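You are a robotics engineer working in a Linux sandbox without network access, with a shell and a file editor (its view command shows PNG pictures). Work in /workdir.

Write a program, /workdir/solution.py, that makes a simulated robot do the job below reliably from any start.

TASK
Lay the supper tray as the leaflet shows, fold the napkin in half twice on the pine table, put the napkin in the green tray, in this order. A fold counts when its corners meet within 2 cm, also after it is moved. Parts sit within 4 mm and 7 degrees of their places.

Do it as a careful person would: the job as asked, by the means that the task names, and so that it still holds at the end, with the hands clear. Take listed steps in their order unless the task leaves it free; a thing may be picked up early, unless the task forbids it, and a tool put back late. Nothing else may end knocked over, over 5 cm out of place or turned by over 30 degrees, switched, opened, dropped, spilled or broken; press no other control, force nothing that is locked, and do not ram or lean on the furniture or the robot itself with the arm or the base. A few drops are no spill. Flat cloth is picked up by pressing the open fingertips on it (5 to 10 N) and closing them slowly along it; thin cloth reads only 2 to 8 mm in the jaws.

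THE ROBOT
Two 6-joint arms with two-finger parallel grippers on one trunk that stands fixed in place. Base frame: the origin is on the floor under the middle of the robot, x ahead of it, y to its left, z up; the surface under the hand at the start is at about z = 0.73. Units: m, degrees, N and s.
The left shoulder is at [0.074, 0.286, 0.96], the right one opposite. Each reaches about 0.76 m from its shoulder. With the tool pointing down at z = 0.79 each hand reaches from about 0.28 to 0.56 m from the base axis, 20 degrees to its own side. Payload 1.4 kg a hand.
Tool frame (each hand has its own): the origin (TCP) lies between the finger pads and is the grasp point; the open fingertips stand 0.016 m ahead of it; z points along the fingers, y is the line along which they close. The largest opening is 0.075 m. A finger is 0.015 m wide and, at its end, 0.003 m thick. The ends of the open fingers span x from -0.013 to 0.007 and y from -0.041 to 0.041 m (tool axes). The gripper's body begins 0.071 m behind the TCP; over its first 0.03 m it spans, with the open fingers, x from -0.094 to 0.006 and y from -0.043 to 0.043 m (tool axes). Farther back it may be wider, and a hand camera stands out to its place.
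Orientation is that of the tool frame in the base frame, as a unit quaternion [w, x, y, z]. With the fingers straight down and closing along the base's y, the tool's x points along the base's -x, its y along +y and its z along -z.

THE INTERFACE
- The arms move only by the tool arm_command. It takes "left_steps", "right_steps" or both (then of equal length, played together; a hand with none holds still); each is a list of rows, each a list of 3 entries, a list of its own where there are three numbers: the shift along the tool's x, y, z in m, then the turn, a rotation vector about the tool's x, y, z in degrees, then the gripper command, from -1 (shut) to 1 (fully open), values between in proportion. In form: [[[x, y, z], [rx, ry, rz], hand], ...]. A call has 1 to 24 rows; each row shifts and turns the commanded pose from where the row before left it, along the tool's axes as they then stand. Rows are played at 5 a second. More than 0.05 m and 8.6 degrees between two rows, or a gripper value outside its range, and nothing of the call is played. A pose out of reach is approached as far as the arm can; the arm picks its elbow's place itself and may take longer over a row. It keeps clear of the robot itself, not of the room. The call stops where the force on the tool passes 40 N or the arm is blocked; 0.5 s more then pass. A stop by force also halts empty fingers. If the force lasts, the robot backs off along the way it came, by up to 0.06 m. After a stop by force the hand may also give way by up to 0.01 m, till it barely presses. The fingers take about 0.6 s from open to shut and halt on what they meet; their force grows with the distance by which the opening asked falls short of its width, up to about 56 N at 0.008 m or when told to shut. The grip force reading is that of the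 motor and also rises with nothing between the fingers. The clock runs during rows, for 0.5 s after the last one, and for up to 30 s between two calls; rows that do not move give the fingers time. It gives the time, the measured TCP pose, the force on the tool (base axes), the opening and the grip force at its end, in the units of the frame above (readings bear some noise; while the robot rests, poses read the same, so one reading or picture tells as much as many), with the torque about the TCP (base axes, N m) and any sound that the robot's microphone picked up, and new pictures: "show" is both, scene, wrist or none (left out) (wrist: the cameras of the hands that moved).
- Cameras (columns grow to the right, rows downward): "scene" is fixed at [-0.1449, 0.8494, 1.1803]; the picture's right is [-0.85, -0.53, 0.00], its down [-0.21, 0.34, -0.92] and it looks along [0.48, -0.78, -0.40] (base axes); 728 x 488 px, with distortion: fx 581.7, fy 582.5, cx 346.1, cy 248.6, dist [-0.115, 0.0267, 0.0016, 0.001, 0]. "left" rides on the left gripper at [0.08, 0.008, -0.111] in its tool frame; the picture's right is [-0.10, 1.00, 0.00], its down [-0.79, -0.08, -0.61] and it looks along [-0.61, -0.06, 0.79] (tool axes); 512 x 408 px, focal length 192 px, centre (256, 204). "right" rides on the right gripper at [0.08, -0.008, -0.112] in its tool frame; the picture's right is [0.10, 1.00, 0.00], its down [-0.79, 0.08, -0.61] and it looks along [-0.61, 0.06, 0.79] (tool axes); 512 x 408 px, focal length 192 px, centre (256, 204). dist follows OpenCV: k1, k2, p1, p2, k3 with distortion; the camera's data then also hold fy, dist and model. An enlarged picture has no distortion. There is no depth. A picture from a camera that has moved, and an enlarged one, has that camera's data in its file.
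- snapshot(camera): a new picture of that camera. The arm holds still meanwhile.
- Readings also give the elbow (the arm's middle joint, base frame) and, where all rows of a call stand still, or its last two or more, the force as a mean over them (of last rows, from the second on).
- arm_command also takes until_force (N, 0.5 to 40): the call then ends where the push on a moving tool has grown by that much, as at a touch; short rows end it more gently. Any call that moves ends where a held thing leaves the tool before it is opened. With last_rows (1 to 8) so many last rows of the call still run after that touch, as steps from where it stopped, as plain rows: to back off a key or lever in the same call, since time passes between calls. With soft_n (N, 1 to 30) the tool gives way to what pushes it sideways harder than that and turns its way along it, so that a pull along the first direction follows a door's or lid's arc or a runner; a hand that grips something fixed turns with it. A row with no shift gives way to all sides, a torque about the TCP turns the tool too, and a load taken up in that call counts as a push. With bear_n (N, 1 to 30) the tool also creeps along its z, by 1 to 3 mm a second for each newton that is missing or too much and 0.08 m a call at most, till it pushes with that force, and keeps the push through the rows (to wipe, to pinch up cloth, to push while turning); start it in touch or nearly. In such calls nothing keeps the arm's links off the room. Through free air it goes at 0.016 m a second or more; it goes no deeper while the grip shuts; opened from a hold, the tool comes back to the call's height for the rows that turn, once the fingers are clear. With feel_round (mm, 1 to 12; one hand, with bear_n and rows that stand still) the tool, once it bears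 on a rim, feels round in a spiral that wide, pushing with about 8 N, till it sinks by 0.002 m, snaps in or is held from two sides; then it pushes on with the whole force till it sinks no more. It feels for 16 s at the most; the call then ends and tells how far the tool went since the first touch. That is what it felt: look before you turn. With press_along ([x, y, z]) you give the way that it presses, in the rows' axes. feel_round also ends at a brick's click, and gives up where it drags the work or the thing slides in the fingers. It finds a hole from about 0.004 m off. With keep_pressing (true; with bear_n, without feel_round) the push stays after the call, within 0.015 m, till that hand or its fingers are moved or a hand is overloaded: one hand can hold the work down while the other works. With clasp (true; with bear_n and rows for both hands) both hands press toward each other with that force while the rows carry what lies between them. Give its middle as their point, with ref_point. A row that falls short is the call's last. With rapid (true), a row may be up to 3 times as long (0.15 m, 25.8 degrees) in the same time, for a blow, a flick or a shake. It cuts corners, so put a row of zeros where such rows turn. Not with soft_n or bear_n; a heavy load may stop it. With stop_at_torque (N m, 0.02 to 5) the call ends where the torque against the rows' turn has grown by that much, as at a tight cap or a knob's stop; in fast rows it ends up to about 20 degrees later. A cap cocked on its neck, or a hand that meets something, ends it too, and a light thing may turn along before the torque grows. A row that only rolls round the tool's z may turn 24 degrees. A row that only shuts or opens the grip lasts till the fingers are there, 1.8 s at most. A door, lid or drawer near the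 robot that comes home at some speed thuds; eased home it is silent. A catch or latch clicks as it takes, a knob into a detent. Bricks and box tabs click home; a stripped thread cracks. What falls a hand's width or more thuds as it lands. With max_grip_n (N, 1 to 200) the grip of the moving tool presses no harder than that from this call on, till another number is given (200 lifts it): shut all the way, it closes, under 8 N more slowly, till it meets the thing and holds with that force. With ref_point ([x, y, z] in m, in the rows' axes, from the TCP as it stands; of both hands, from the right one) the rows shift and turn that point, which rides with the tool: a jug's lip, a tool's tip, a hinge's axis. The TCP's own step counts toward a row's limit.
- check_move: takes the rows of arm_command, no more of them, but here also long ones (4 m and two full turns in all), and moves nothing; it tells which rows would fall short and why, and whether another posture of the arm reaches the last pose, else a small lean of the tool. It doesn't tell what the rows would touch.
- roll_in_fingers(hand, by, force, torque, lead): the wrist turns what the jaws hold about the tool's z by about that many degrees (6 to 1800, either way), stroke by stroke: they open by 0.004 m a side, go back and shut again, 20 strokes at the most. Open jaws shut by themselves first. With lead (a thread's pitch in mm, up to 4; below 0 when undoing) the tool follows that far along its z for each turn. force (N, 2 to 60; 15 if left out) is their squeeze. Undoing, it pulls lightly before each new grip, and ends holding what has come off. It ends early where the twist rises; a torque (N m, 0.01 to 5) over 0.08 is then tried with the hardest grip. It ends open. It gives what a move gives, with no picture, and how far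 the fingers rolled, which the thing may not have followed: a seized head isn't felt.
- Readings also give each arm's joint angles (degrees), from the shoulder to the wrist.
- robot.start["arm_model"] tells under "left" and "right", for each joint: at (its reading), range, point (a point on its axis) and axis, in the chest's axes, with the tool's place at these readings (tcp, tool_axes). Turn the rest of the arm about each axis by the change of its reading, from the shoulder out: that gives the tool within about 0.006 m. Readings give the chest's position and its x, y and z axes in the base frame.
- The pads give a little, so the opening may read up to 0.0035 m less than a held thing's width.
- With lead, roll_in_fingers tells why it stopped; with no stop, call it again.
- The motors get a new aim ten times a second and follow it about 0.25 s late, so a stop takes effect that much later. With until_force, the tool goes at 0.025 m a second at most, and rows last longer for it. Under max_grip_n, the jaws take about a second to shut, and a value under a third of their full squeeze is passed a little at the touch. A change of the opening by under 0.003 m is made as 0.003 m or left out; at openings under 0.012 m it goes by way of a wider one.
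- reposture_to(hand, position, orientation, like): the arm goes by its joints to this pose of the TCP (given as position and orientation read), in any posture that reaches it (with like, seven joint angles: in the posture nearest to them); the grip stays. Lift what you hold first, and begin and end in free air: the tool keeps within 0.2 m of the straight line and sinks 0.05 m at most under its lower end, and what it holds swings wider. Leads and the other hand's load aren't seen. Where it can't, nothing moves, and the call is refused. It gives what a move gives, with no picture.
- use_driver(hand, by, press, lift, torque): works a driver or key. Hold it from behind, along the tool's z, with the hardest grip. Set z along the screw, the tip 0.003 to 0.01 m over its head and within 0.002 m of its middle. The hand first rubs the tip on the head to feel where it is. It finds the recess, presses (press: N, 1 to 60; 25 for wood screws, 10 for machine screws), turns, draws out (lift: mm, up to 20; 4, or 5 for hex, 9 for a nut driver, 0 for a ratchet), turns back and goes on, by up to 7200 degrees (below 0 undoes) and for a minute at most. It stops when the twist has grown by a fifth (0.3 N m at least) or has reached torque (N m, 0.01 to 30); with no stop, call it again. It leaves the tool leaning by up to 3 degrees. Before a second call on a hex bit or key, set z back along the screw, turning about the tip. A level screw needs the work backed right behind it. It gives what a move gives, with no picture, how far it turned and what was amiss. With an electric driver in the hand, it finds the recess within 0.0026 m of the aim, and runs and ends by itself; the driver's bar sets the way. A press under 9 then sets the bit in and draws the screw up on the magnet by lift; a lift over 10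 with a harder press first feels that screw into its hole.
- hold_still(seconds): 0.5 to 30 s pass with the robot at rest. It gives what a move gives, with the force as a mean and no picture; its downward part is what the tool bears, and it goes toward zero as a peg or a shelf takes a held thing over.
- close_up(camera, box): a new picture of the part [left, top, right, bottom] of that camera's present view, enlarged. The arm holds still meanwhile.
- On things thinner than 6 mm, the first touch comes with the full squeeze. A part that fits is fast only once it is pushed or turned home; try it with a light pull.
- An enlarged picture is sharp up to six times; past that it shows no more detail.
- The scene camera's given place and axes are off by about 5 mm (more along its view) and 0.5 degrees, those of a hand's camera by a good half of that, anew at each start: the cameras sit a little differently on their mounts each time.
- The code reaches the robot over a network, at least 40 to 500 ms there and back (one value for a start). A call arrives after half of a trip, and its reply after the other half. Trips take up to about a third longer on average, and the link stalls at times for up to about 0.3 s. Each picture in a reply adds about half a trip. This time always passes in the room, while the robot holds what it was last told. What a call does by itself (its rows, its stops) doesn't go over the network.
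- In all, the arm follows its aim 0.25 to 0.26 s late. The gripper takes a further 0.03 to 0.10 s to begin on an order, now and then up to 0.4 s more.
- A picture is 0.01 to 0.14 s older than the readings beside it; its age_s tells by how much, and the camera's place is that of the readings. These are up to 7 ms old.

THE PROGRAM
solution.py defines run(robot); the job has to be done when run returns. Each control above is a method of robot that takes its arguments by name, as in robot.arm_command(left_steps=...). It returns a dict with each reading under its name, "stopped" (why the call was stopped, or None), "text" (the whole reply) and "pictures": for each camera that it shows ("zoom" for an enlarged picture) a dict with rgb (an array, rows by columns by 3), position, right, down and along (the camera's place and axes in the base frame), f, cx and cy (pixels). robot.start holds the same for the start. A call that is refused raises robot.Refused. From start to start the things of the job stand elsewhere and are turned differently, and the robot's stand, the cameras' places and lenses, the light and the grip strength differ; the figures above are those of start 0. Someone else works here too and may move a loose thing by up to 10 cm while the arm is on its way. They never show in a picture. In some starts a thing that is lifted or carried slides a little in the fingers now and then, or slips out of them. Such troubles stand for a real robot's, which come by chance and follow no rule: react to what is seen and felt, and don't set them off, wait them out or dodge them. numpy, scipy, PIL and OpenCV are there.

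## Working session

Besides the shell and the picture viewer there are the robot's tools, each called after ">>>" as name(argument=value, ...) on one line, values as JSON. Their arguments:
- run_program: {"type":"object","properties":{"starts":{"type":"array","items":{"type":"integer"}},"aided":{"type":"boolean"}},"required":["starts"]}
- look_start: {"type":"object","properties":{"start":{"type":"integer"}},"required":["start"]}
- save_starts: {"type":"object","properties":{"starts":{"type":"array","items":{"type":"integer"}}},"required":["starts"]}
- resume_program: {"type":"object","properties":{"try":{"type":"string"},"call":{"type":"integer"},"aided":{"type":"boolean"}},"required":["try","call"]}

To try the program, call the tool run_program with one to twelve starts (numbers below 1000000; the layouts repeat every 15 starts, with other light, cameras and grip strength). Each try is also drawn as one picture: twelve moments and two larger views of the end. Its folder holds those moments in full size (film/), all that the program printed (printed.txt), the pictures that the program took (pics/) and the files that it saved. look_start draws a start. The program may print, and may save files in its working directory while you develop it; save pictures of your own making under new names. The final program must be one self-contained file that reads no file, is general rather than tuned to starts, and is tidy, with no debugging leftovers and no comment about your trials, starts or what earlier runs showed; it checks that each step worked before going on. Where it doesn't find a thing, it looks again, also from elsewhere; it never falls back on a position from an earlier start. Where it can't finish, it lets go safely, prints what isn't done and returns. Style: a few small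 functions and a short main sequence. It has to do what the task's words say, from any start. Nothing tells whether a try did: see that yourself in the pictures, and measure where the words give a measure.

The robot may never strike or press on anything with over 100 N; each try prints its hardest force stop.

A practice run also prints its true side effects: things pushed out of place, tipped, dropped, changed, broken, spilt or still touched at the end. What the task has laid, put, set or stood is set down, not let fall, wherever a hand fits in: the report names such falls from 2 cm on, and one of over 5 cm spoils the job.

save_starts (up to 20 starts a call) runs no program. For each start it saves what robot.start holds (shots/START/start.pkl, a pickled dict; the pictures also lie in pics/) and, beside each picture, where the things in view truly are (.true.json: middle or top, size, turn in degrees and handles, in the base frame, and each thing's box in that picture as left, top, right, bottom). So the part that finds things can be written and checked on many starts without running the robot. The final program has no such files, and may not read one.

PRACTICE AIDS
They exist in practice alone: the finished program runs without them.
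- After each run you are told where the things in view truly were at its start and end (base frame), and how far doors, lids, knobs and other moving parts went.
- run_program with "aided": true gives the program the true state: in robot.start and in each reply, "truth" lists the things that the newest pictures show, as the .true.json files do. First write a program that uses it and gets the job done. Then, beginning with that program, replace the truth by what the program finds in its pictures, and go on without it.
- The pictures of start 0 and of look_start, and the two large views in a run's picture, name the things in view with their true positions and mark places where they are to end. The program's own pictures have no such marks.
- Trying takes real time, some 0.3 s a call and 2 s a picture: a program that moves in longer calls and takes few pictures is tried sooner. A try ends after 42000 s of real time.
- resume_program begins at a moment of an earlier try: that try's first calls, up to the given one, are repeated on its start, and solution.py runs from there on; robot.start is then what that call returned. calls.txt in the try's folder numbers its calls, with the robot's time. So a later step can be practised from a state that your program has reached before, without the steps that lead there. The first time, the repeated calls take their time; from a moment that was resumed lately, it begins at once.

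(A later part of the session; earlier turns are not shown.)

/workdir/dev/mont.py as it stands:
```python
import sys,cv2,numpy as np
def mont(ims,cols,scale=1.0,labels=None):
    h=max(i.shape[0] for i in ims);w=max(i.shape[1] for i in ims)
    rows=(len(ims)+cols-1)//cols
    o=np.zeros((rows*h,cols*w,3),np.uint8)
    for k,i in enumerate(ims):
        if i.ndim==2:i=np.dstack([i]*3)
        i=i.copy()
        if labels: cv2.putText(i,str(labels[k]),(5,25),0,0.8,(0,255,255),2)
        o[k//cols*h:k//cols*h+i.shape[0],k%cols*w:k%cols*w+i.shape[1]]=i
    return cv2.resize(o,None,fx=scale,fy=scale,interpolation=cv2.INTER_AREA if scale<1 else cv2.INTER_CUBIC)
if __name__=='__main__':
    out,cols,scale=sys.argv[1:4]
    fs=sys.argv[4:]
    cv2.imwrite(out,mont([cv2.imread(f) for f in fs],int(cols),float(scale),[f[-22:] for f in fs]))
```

View /workdir/dev/m1.jpg

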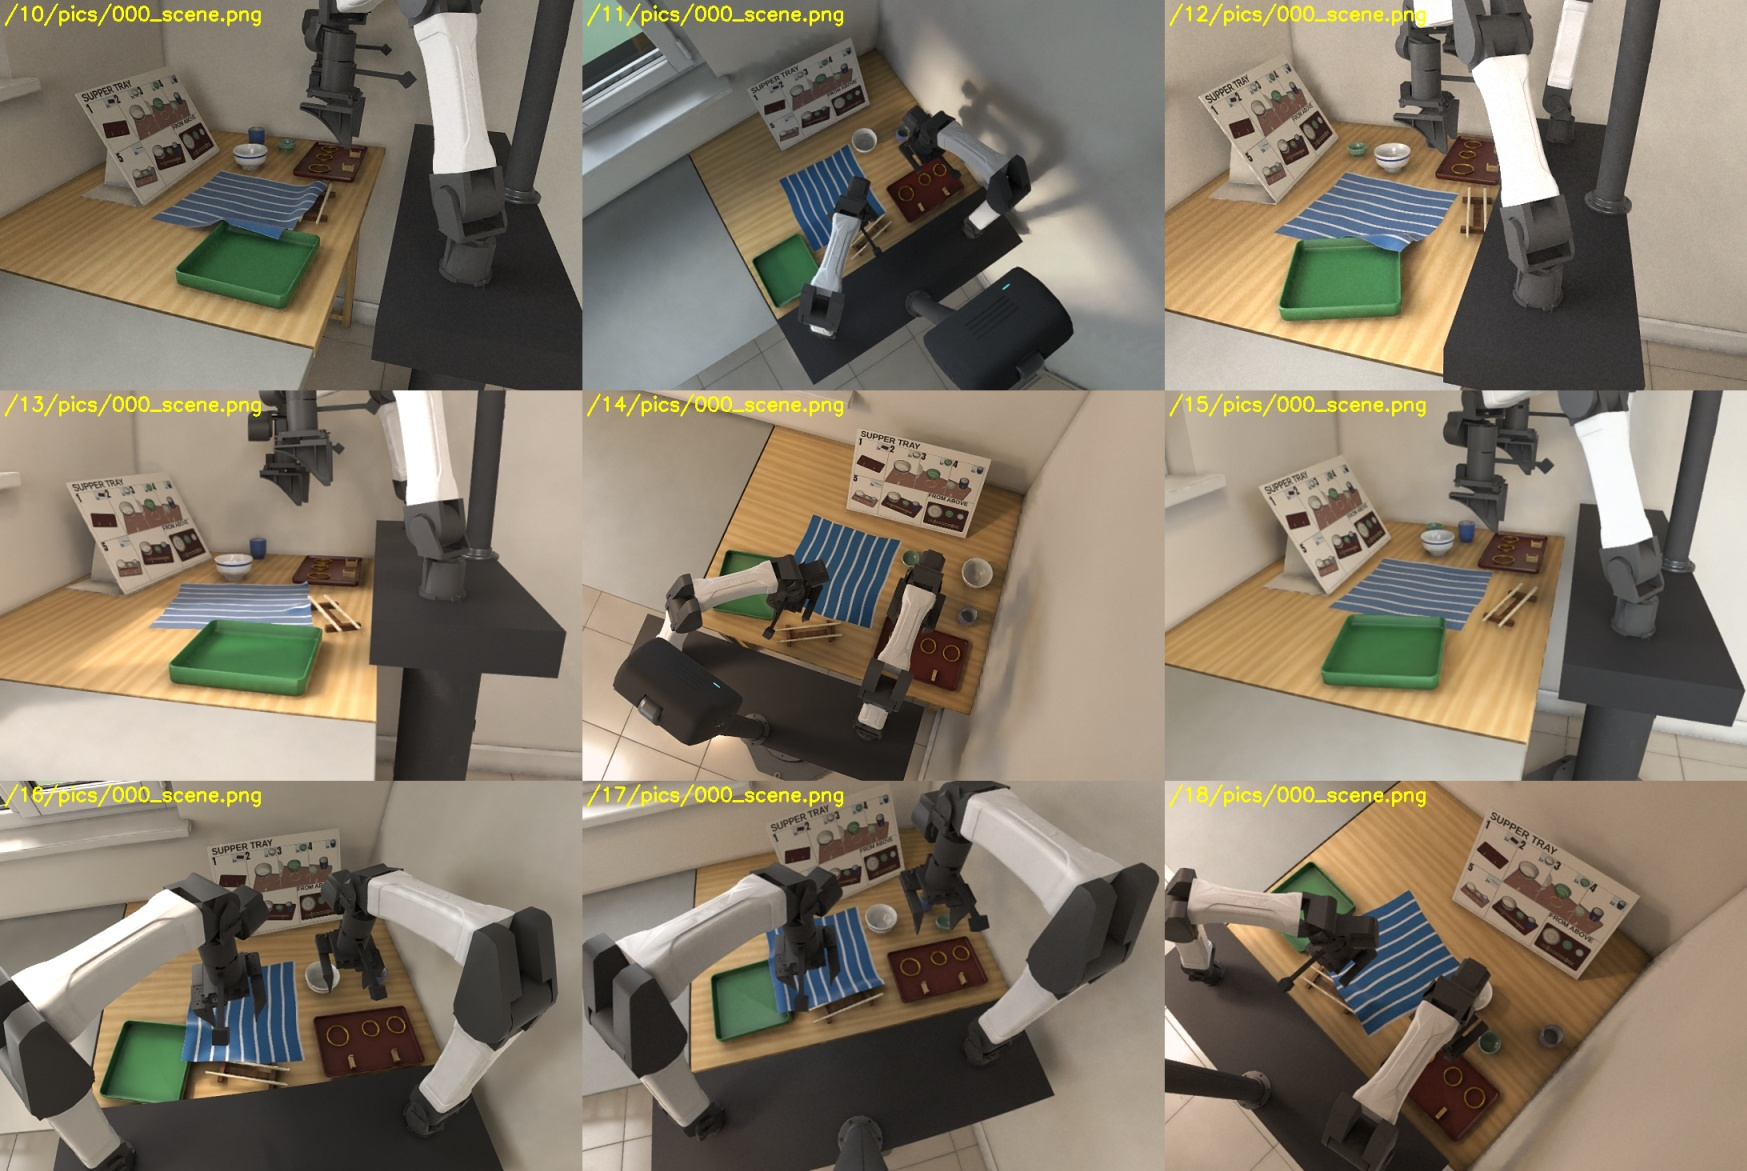

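View /workdir/dev/m2.jpg

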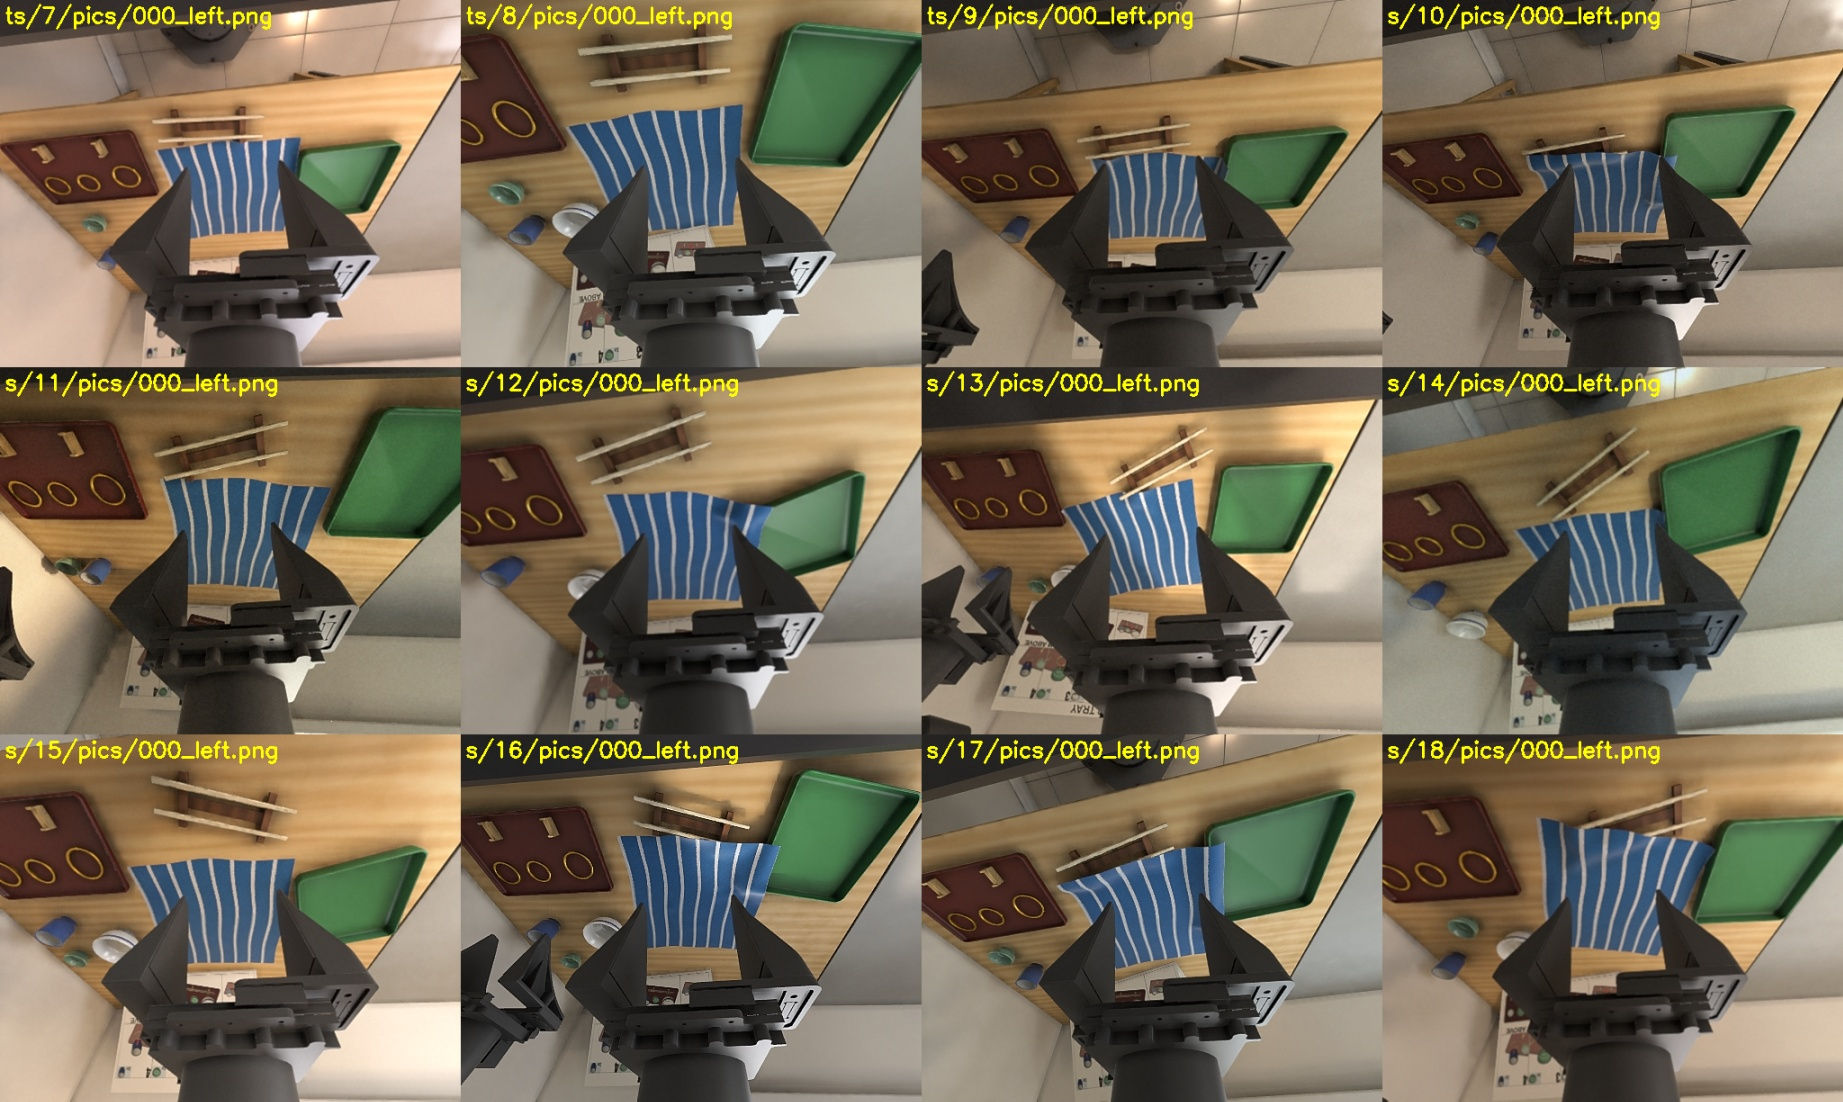

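```bash
cd /workdir; cat > solution.py <<'E'
import numpy as np, cv2, pickle, time
def proj(c,p):
    d=np.array(p)-c['position']
    x,y,z=d@c['right'],d@c['down'],d@c['along']
    x/=z;y/=z
    if 'dist' in c:
        k1,k2,p1,p2,k3=c['dist'];r=x*x+y*y;s=1+k1*r+k2*r*r
        x,y=x*s+2*p1*x*y+p2*(r+2*x*x),y*s+p1*(r+2*y*y)+2*p2*x*y
    return np.array([c['f']*x+c['cx'],c.get('fy',c['f'])*y+c['cy']])
def run(robot):
    print(dir(robot))
    s=robot.start
    print(s.get('truth'))
    r=robot.close_up(camera='scene',box=[295,55,490,190]); print(r['text']); print({k:(v if k!='rgb' else v.shape) for k,v in r['pictures']['zoom'].items()})
    r=robot.close_up(camera='scene',box=[300,58,400,130])
    r=robot.close_up(camera='scene',box=[385,70,490,145])
    r=robot.close_up(camera='scene',box=[300,110,400,180])
    r=robot.close_up(camera='scene',box=[375,120,475,192])
    for t in s['truth']['things'] if isinstance(s['truth'],dict) else s['truth']:
        if t['name'] in('supper tray','chopstick stand','rice bowl','tea cup','relish dish'):
            for cam in ('left','right'):
                u=proj(s['pictures'][cam],t['centre']); h=110 if t['name'] in('supper tray','chopstick stand') else 42
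                b=[max(0,u[0]-h),max(0,u[1]-h*.8),min(512,u[0]+h),min(408,u[1]+h*.8)]
                try:
                    r=robot.close_up(camera=cam,box=[int(v) for v in b]);print(t['name'],cam,b,r['t'] if 't' in r else None,{k:(v if k!='rgb' else v.shape) for k,v in r['pictures']['zoom'].items()})
                except robot.Refused as e: print(e)
E
```

```text
(no output)
```

>>> run_program(starts=[8], aided=true)

```text
start 8: the program ran to its end; ended at 2 s after 15 calls; force stops 0; side effects: none; picture: runs/002_start8/film.png
truly, at the start (base frame, m): rice bowl middle [0.533, -0.195, 0.757], turned -135.0 degrees; relish dish middle [0.445, -0.322, 0.743], turned 145.0 degrees; tea cup middle [0.55, -0.338, 0.759], turned -26.0 degrees; long chopstick middle [0.235, 0.055, 0.747], turned 88.0 degrees; long chopstick middle [0.273, 0.053, 0.747], turned 88.0 degrees; napkin middle [0.487, 0.024, 0.731], its own corners [[0.653, -0.145, 0.731], [0.654, 0.178, 0.731], [0.331, 0.186, 0.731], [0.33, -0.137, 0.731]], 100% lying open; pine table top [0.548, -0.01, 0.73], turned 90.0 degrees; basket top [0.354, 0.319, 0.735], turned -100.0 degrees; chopstick stand middle [0.254, 0.054, 0.736], turned -92.0 degrees; supper tray middle [0.283, -0.285, 0.742], turned -90.0 degrees; green tray middle [0.354, 0.319, 0.745], turned -100.0 degrees
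truly, at the end (base frame, m): rice bowl middle [0.533, -0.195, 0.757], turned -135.0 degrees; relish dish middle [0.445, -0.322, 0.743], turned 145.0 degrees; tea cup middle [0.55, -0.338, 0.759], turned -26.0 degrees; long chopstick middle [0.235, 0.055, 0.747], turned 88.0 degrees; long chopstick middle [0.273, 0.053, 0.747], turned 88.0 degrees; napkin middle [0.487, 0.024, 0.731], its own corners [[0.653, -0.145, 0.731], [0.654, 0.178, 0.731], [0.331, 0.186, 0.731], [0.33, -0.137, 0.731]], 100% lying open; pine table top [0.548, -0.01, 0.73], turned 90.0 degrees; basket top [0.354, 0.319, 0.735], turned -100.0 degrees; chopstick stand middle [0.254, 0.054, 0.736], turned -92.0 degrees; supper tray middle [0.283, -0.285, 0.742], turned -90.0 degrees; green tray middle [0.354, 0.319, 0.745], turned -100.0 degrees
.000e-04]), 'down': array([0.8001, 0.0784, 0.5947]), 'along': array([ 0.5919,  0.0574, -0.804 ]), 'f': 1168.7, 'cx': 651.8, 'cy': 414.1, 'age_s': 0.043, 'rgb': (408, 512, 3)}
tea cup left [np.float64(47.863850361529956), np.float64(207.78497141807563), np.float64(131.86385036152996), np.float64(274.98497141807565)] None {'position': array([0.2448, 0.0886, 1.0561]), 'right': array([ 0.1008,  0.9949, -0.0115]), 'down': array([ 0.7852, -0.0724,  0.615 ]), 'along': array([ 0.611 , -0.071 , -0.7885]), 'f': 1168.7, 'cx': 1273.0, 'cy': -18.3, 'age_s': 0.037, 'rgb': (408, 512, 3)}
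tea cup right [np.float64(145.13691785389386), np.float64(181.22084403701078), np.float64(229.13691785389386), np.float64(248.42084403701077)] None {'position': array([ 0.2581, -0.2099,  1.0935]), 'right': array([-9.710e-02,  9.953e-01, -6.000e-04]), 'down': array([0.8001, 0.0784, 0.5947]), 'along': array([ 0.592 ,  0.0574, -0.804 ]), 'f': 1168.7, 'cx': 676.2, 'cy': 140.1, 'age_s': 0.023, 'rgb': (408, 512, 3)}
chopstick stand left [np.float64(123.98771246280577), 0, np.float64(343.9877124628058), np.float64(154.16901753246177)] None {'position': array([0.2448, 0.0886, 1.0561]), 'right': array([ 0.1008,  0.9949, -0.0115]), 'down': array([ 0.7852, -0.0724,  0.615 ]), 'along': array([ 0.611 , -0.071 , -0.7885]), 'f': 446.6, 'cx': 309.5, 'cy': 474.8, 'age_s': 0.04, 'rgb': (408, 512, 3)}
chopstick stand right [np.float64(314.2530674059832), 0, 512, np.float64(167.2697594295186)] None {'position': array([ 0.2581, -0.2099,  1.0935]), 'right': array([-9.710e-02,  9.953e-01, -6.000e-04]), 'down': array([0.8001, 0.0784, 0.5947]), 'along': array([ 0.592 ,  0.0574, -0.804 ]), 'f': 468.9, 'cx': -113.4, 'cy': 498.4, 'age_s': 0.036, 'rgb': (408, 512, 3)}
supper tray left [0, np.float64(28.19683444727157), np.float64(130.9694870847845), np.float64(204.19683444727156)] None {'position': array([0.2448, 0.0886, 1.0561]), 'right': array([ 0.1008,  0.9949, -0.0115]), 'down': array([ 0.7852, -0.0724,  0.615 ]), 'along': array([ 0.611 , -0.071 , -0.7885]), 'f': 444.9, 'cx': 593.5, 'cy': 408.0, 'age_s': 0.053, 'rgb': (408, 512, 3)}
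supper tray right [np.float64(95.52398860973949), 0, np.float64(315.5239886097395), np.float64(164.24828100458546)] None {'position': array([ 0.2581, -0.2099,  1.0935]), 'right': array([-9.710e-02,  9.953e-01, -6.000e-04]), 'down': array([0.8001, 0.0784, 0.5947]), 'along': array([ 0.592 ,  0.0574, -0.8039]), 'f': 446.6, 'cx': 374.7, 'cy': 474.8, 'age_s': 0.025, 'rgb': (408, 512, 3)}
```

```bash
cd /workdir; ls -R runs; head -c 3000 runs/002_start8/printed.txt; cat runs/002_start8/calls.txt; python3 dev/mont.py dev/m1.jpg 2 1.2 $(ls runs/002_start8/pics/*zoom*.png | head -5); python3 dev/mont.py dev/m2.jpg 4 0.95 $(ls runs/002_start8/pics/*zoom*.png | tail -10)
```

```text
runs:
002_start8

runs/002_start8:
calls.txt
film
film.png
pics
printed.txt
solution.py

runs/002_start8/film:
00_0s.png
01_0s.png
02_0s.png
03_0s.png
04_0s.png
05_0s.png
06_2s.png
07_2s.png
08_2s.png
09_2s.png
10_2s.png
11_2s.png

runs/002_start8/pics:
000_left.json
000_left.png
000_right.json
000_right.png
000_scene.json
000_scene.png
001_zoom.json
001_zoom.png
002_zoom.json
002_zoom.png
003_zoom.json
003_zoom.png
004_zoom.json
004_zoom.png
005_zoom.json
005_zoom.png
006_zoom.json
006_zoom.png
007_zoom.json
007_zoom.png
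008_zoom.json
008_zoom.png
009_zoom.json
009_zoom.png
010_zoom.json
010_zoom.png
011_zoom.json
011_zoom.png
012_zoom.json
012_zoom.png
013_zoom.json
013_zoom.png
014_zoom.json
014_zoom.png
015_zoom.json
015_zoom.png
['Refused', '__class__', '__copy__', '__deepcopy__', '__delattr__', '__dict__', '__dir__', '__doc__', '__eq__', '__firstlineno__', '__format__', '__ge__', '__getattr__', '__getattribute__', '__getstate__', '__gt__', '__hash__', '__init__', '__init_subclass__', '__le__', '__lt__', '__module__', '__ne__', '__new__', '__reduce__', '__reduce_ex__', '__repr__', '__setattr__', '__sizeof__', '__static_attributes__', '__str__', '__subclasshook__', '__weakref__', '_answer', '_n', 'start']
[{'name': 'rice bowl', 'centre': [0.533, -0.195, 0.757], 'size': [0.1, 0.098, 0.055], 'yaw': -135.0, 'tilt': 0, 'foot_top_z': [0.73, 0.785]}, {'name': 'relish dish', 'centre': [0.445, -0.322, 0.743], 'size': [0.058, 0.057, 0.027], 'yaw': 145.0, 'tilt': 0, 'foot_top_z': [0.73, 0.757]}, {'name': 'tea cup', 'centre': [0.55, -0.338, 0.759], 'size': [0.054, 0.053, 0.058], 'yaw': -26.0, 'tilt': 0, 'foot_top_z': [0.73, 0.788]}, {'name': 'long chopstick', 'centre': [0.235, 0.055, 0.747], 'size': [0.21, 0.007, 0.007], 'yaw': 88.0, 'tilt': 0, 'foot_top_z': [0.743, 0.75]}, {'name': 'long chopstick', 'centre': [0.273, 0.053, 0.747], 'size': [0.21, 0.007, 0.007], 'yaw': 88.0, 'tilt': 0, 'foot_top_z': [0.743, 0.75]}, {'name': 'napkin', 'centre': [0.487, 0.024, 0.731], 'corners': [[0.331, 0.186, 0.731], [0.33, -0.137, 0.731], [0.653, -0.145, 0.731], [0.654, 0.178, 0.731]], 'top_z': 0.735, 'own_corners': [[0.653, -0.145, 0.731], [0.654, 0.178, 0.731], [0.331, 0.186, 0.731], [0.33, -0.137, 0.731]], 'lies_open': 1.0}, {'name': 'pine table', 'top': [0.548, -0.01, 0.73], 'size': [0.93, 0.78], 'yaw': 90.0},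 {'name': 'basket', 'top': [0.354, 0.319, 0.735], 'size': [0.202, 0.202], 'yaw': -100.0}, {'name': 'chopstick stand', 'centre': [0.254, 0.054, 0.736], 'size': [0.142, 0.07, 0.013], 'yaw': -92.0, 'tilt': 0, 'foot_top_z': [0.73, 0.743]}, {'name': 'supper tray', 'centre': [0.283, -0.285, 0.742], 'size': [0.275, 0.17, 0.025], 'yaw': -90.0, 'tilt': 0, 'foot_top_z': [0.73, 0.755]}, {'name': 'green tray', 'centre': [0.354, 0.319, 0.745], 'size': [0.21, 0.21, 0.03], 'yaw': -100.0, 'tilt': 0, 'foot_top_z': [0.73, 0.76]}]
3.51 times; it has an f, cx and cy of its own
{'position': array([ 0.0142, -0.2618,  2.2612]), 'right': array([ 0.3413, -0.94  ,  0.    ]), 'down': array([-0.9004, -0.3269, -0.2871]), 'along': array([ 0.2698,  0.098 , -0.9579]), 'f': 2163.2, 'cx': 198.0, 'cy': 690.9, 'age_s': 0.062, 'rgb': (485, 728, 3)}
rice bowl left [np.float64(103.03950850424008), np.float64(198.34689811032936), np.float64(187.03950850424008), np.float64(265.5468981103294)] None {'position': array([0.2448, 0.0886, 1.0561]), 'right': array([ 0.1008,  0.9949, -0.0115]), 'down': array([ 0.7852, -0.0724,  0.615 ]), 'along': array([ 0.611 , -0.071 , -0.7885]), 'f': 1168.7, 'cx': 931.9, 'cy': 36.5, 'age_s': 0.034, 'rgb': (408, 512, 3)}
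rice bowl right [np.float64(208.752586648093), np.float64(179.6698256666241), np.float64(292.75258664809303), np.float64(246.86982566662408)] None {'position': array([ 0.2581, -0.2099,1 0.1 s close_up
2 0.2 s close_up
3 0.4 s close_up
4 0.5 s close_up
5 0.7 s close_up
6 0.8 s close_up
7 1.0 s close_up
8 1.1 s close_up
9 1.2 s close_up
10 1.4 s close_up
11 1.5 s close_up
12 1.7 s close_up
13 1.8 s close_up
14 1.9 s close_up
15 2.1 s close_up
```

View /workdir/dev/m1.jpg

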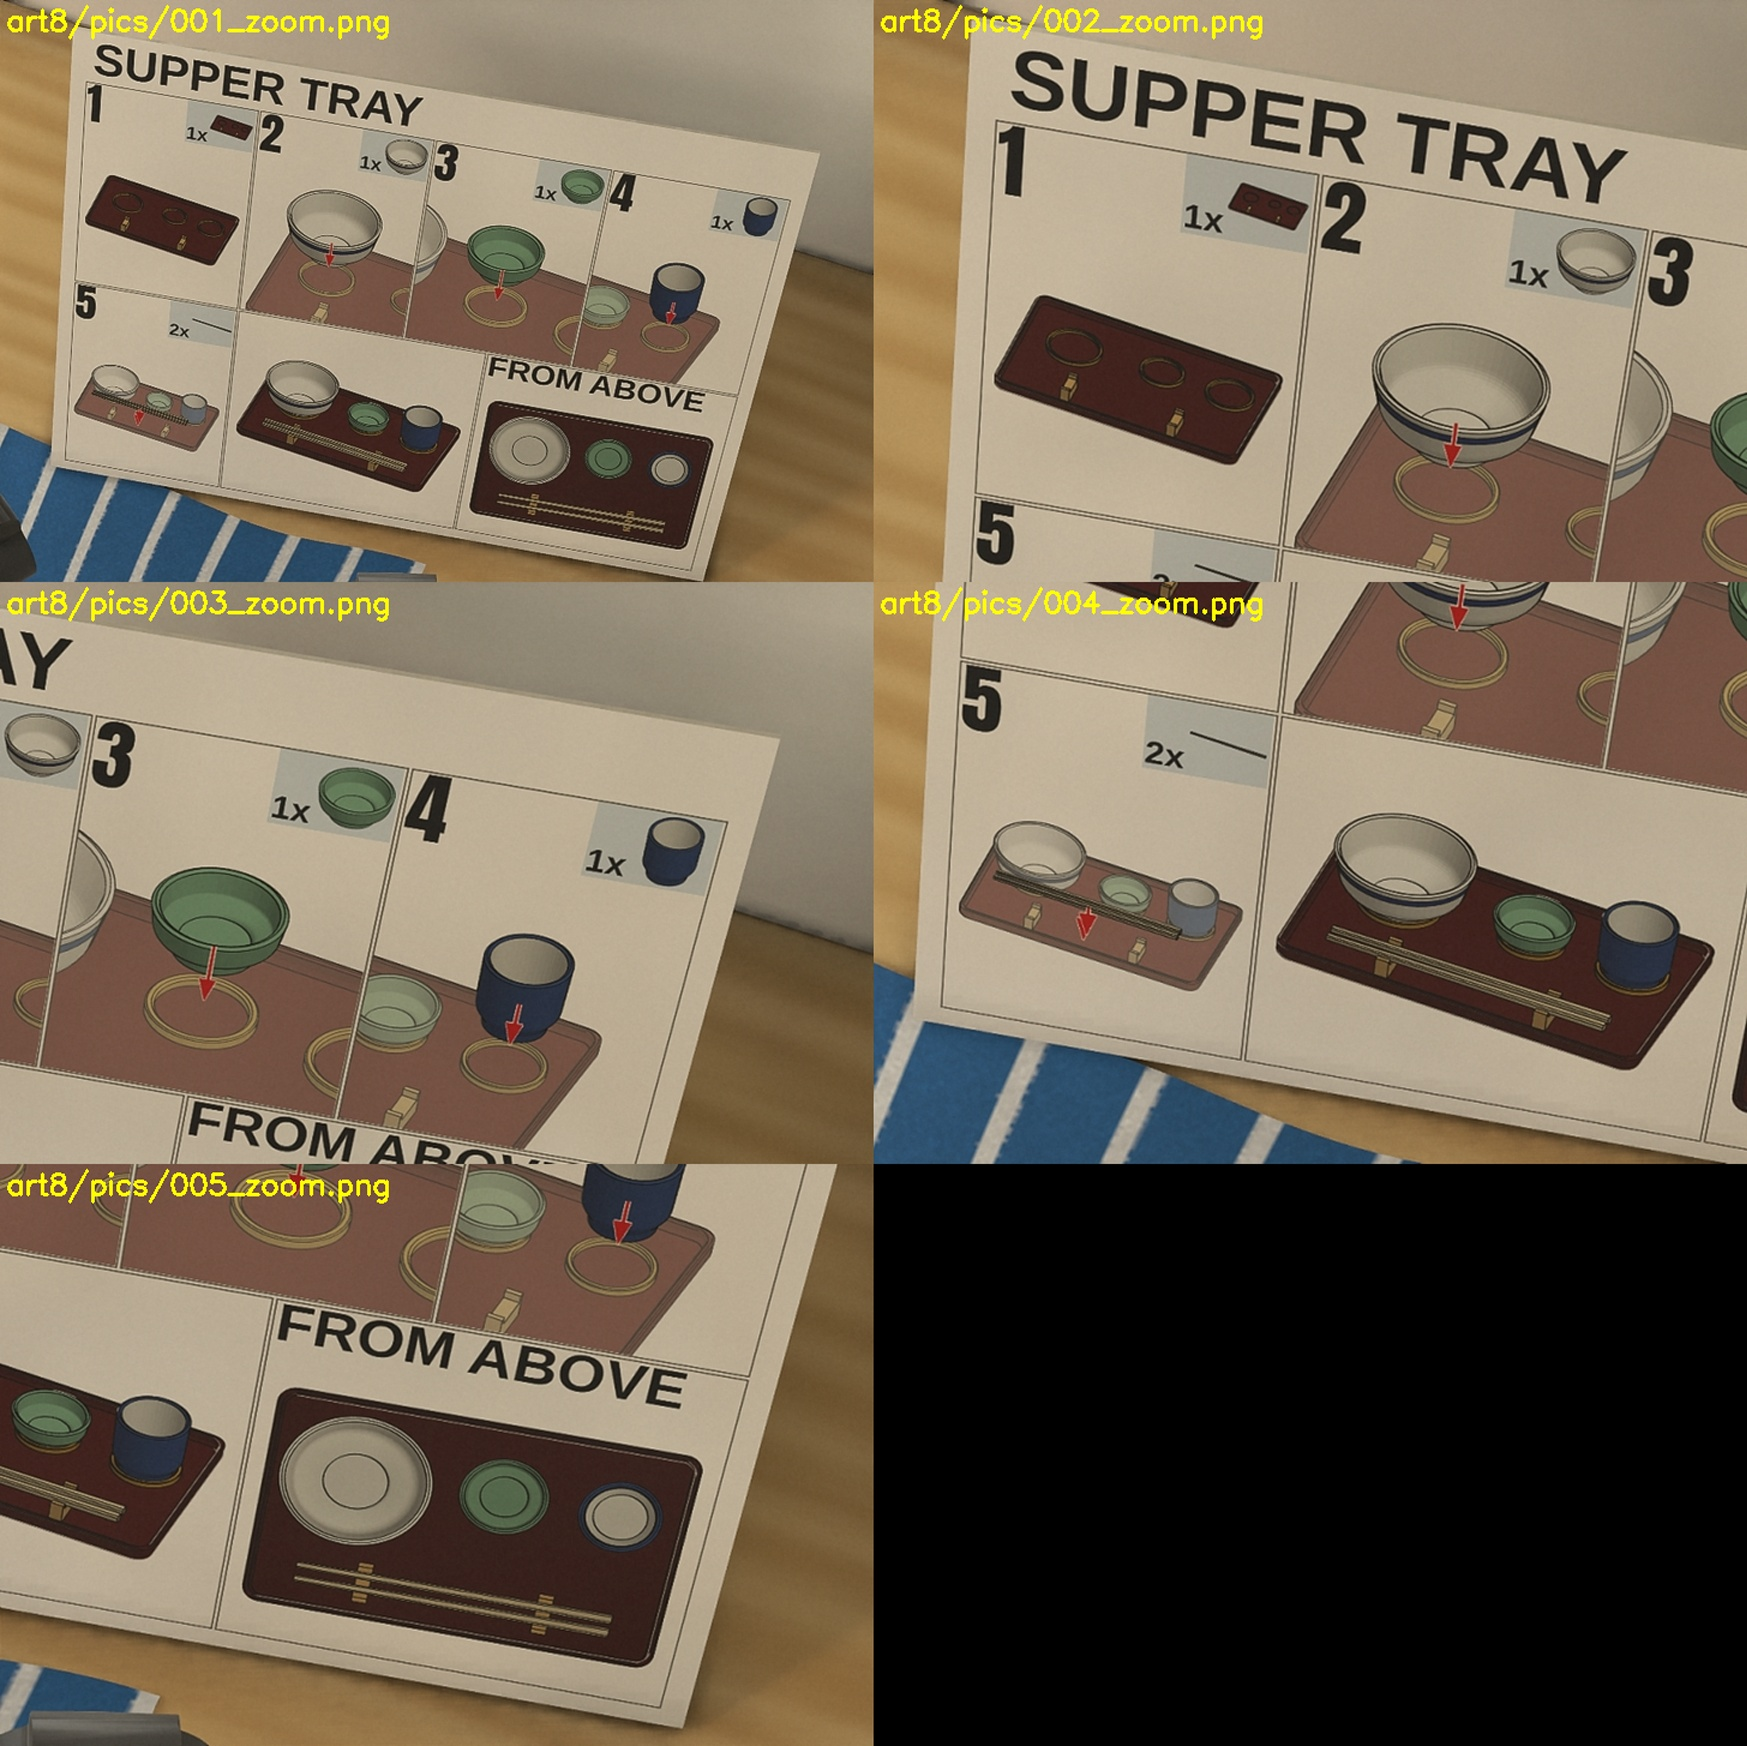

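View /workdir/dev/m2.jpg

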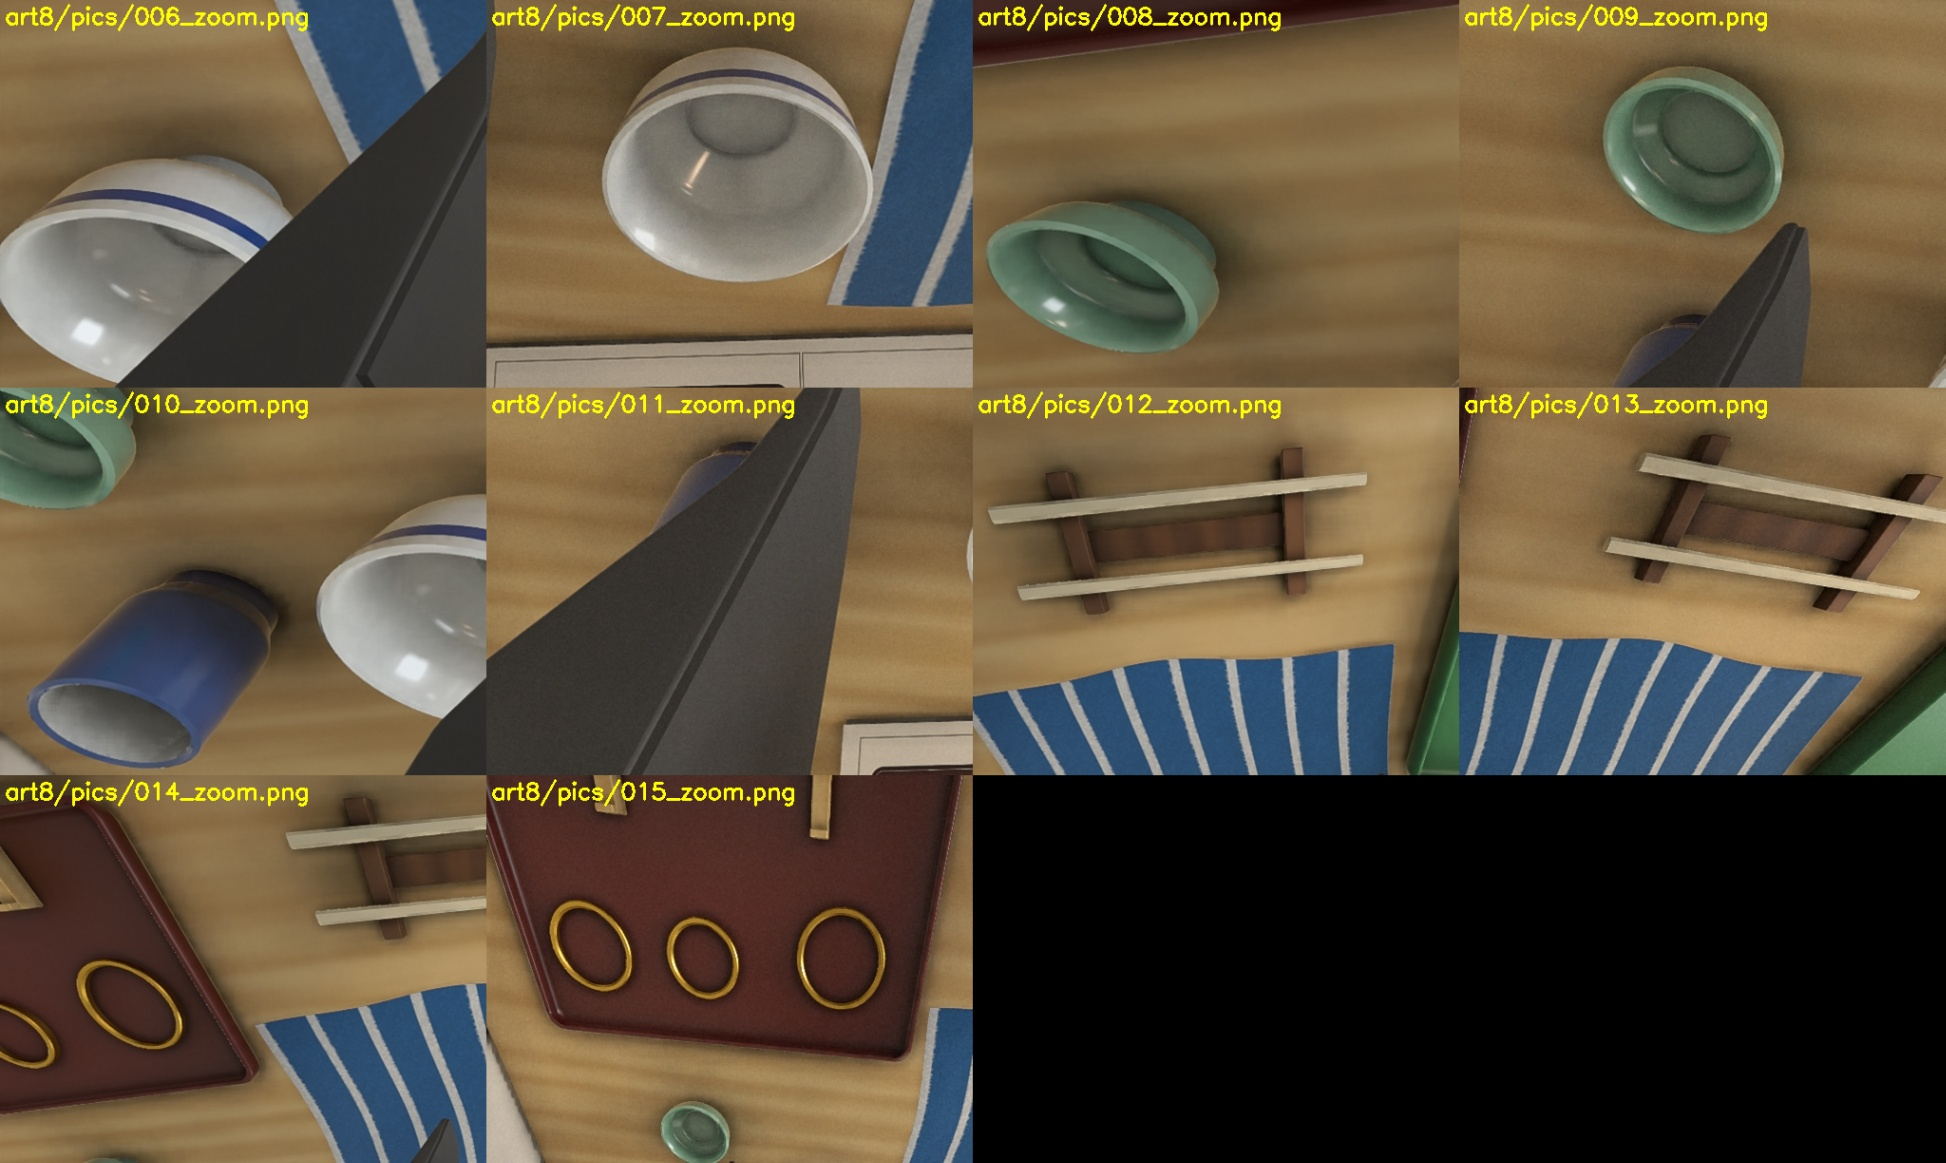

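```bash
cd /workdir; cat > dev/lib0.py <<'E'
import numpy as np, cv2, pickle, time
from scipy.spatial.transform import Rotation as Rot
DOWN=np.diag([-1.,1,-1])
def ori(yaw=0,tilt=0,roll=0):
    return Rot.from_euler('ZY',[yaw,-tilt],degrees=True).as_matrix()@DOWN@Rot.from_euler('z',roll,degrees=True).as_matrix()
def quat(q): return Rot.from_quat([q[1],q[2],q[3],q[0]]).as_matrix()
def proj(c,p):
    d=np.array(p)-c['position']
    x,y,z=d@c['right'],d@c['down'],d@c['along']
    x=x/z;y=y/z
    if 'dist' in c:
        k1,k2,p1,p2,k3=c['dist'];r=x*x+y*y;s=1+k1*r+k2*r*r
        x,y=x*s+2*p1*x*y+p2*(r+2*x*x),y*s+p1*(r+2*y*y)+2*p2*x*y
    return np.stack([c['f']*x+c['cx'],c.get('fy',c['f'])*y+c['cy']],-1)
class Rec:
    def __init__(s,robot):
        s.r=robot; s.start=robot.start; s.Refused=robot.Refused; s.log=[('start',{},robot.start)]; s.last=dict(robot.start)
    def __getattr__(s,n):
        def f(**k):
            r=getattr(s.r,n)(**k); s.log.append((n,k,r)); s.last.update(r); return r
        return f
    def save(s): pickle.dump(s.log,open('log.pkl','wb'))
class Mover:
    def __init__(s,robot):
        s.r=robot; s.cmd={h:s.pose(h) for h in('left','right')}; s.g={h:min(1,robot.start[h+'_opening']/0.0375-1) for h in('left','right')}
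    def pose(s,h): return np.array(s.r.last[h+'_position']),quat(s.r.last[h+'_orientation'])
    def go(s,step=0.03,turn=7,n=1,rest=1,verbose=True,**kw):
        T={h:kw.pop(h) for h in('left','right') if h in kw}
        for h,t in T.items():
            p,R=s.cmd[h]
            n=max(n,int(np.ceil(np.linalg.norm(t[0]-p)/step)),int(np.ceil(np.degrees(Rot.from_matrix(R.T@t[1]).magnitude())/turn)))
        rows={}
        for h,t in T.items():
            p,R=s.cmd[h]; rv=Rot.from_matrix(R.T@t[1]).as_rotvec()/n; d=(t[0]-p)/n; g=t[2] if len(t)>2 else s.g[h]
            rr=[]
            for i in range(n):
                rr.append([(R.T@d).tolist(),np.degrees(rv).tolist(),float(s.g[h]+(g-s.g[h])*(i+1)/n)]); R=R@Rot.from_rotvec(rv).as_matrix()
            rows[h]=rr+[[[0,0,0],[0,0,0],float(g)]]*rest; s.cmd[h]=(np.array(t[0],float),t[1]); s.g[h]=g
        N=n+rest
        for i in range(0,N,24):
            k=dict(kw)
            if i+24<N: k.pop('show',None)
            r=s.r.arm_command(**{h+'_steps':v[i:i+24] for h,v in rows.items()},**k)
            if r['stopped']: print('STOP',r['stopped']); break
        if verbose:
          for h in T:
            p,R=s.pose(h)
            print('%d t=%.1f'%(len(s.r.log)-1,r['t']),h[0],np.round(s.cmd[h][0],3),'err',np.round((p-s.cmd[h][0])*1000,1),np.round(Rot.from_matrix(R@s.cmd[h][1].T).as_rotvec(degrees=True),1),'F',r[h+'_force'],'o',r[h+'_opening'],r[h+'_grip_force'])
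        return r
def run(robot):
    rec=Rec(robot); t0=time.time()
    try: main(rec,Mover(rec))
    finally: rec.save(); print('wall',time.time()-t0)
E
cat > dev/e1.py <<'E'
def main(r,m):
    A=np.array
    for i in range(2): x=m.go(right=m.cmd['right'])
    print(x['text'])
    m.go(left=(A([.28,.3,.93]),ori(0,0)),right=(A([.28,-.3,.93]),ori(0,0)),show='both')
    for i in range(2): m.go(right=m.cmd['right'])
    for d in ([2,0,0],[2,0,0],[2,0,0],[-2,0,0],[-2,0,0],[-2,0,0],[0,2,0],[0,2,0],[0,2,0],[0,-2,0],[0,-2,0],[0,-2,0],[0,0,2],[0,0,2],[0,0,2],[0,0,-2],[0,0,-2],[0,0,-2]):
        m.go(right=(m.cmd['right'][0]+A(d)/1000,ori()))
    T={t['name']:t for t in r.start['truth']}
    rng=np.random.default_rng(0)
    for k in range(24):
        G={}
        for h,n in(('right','supper tray'),('left','green tray')):
            c=A(T[n]['centre'])
            yaw=rng.uniform(-80,80); tilt=rng.uniform(-10,25)
            u=A([np.cos(np.radians(yaw)),np.sin(np.radians(yaw)),0])
            z=rng.uniform(.83,.93)
            p=c-u*(z-.73)*np.tan(np.radians(tilt+5))+rng.uniform(-.06,.06,3); p[2]=z; p[0]=max(p[0],.29); p[1]=np.clip(p[1],-.36,.4)
            G[h]=(p,ori(yaw,tilt),[1,1,0,-1][k%4])
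        m.go(**G,show='wrist')
E
cat dev/lib0.py dev/e1.py > solution.py
```

```text
(no output)
```

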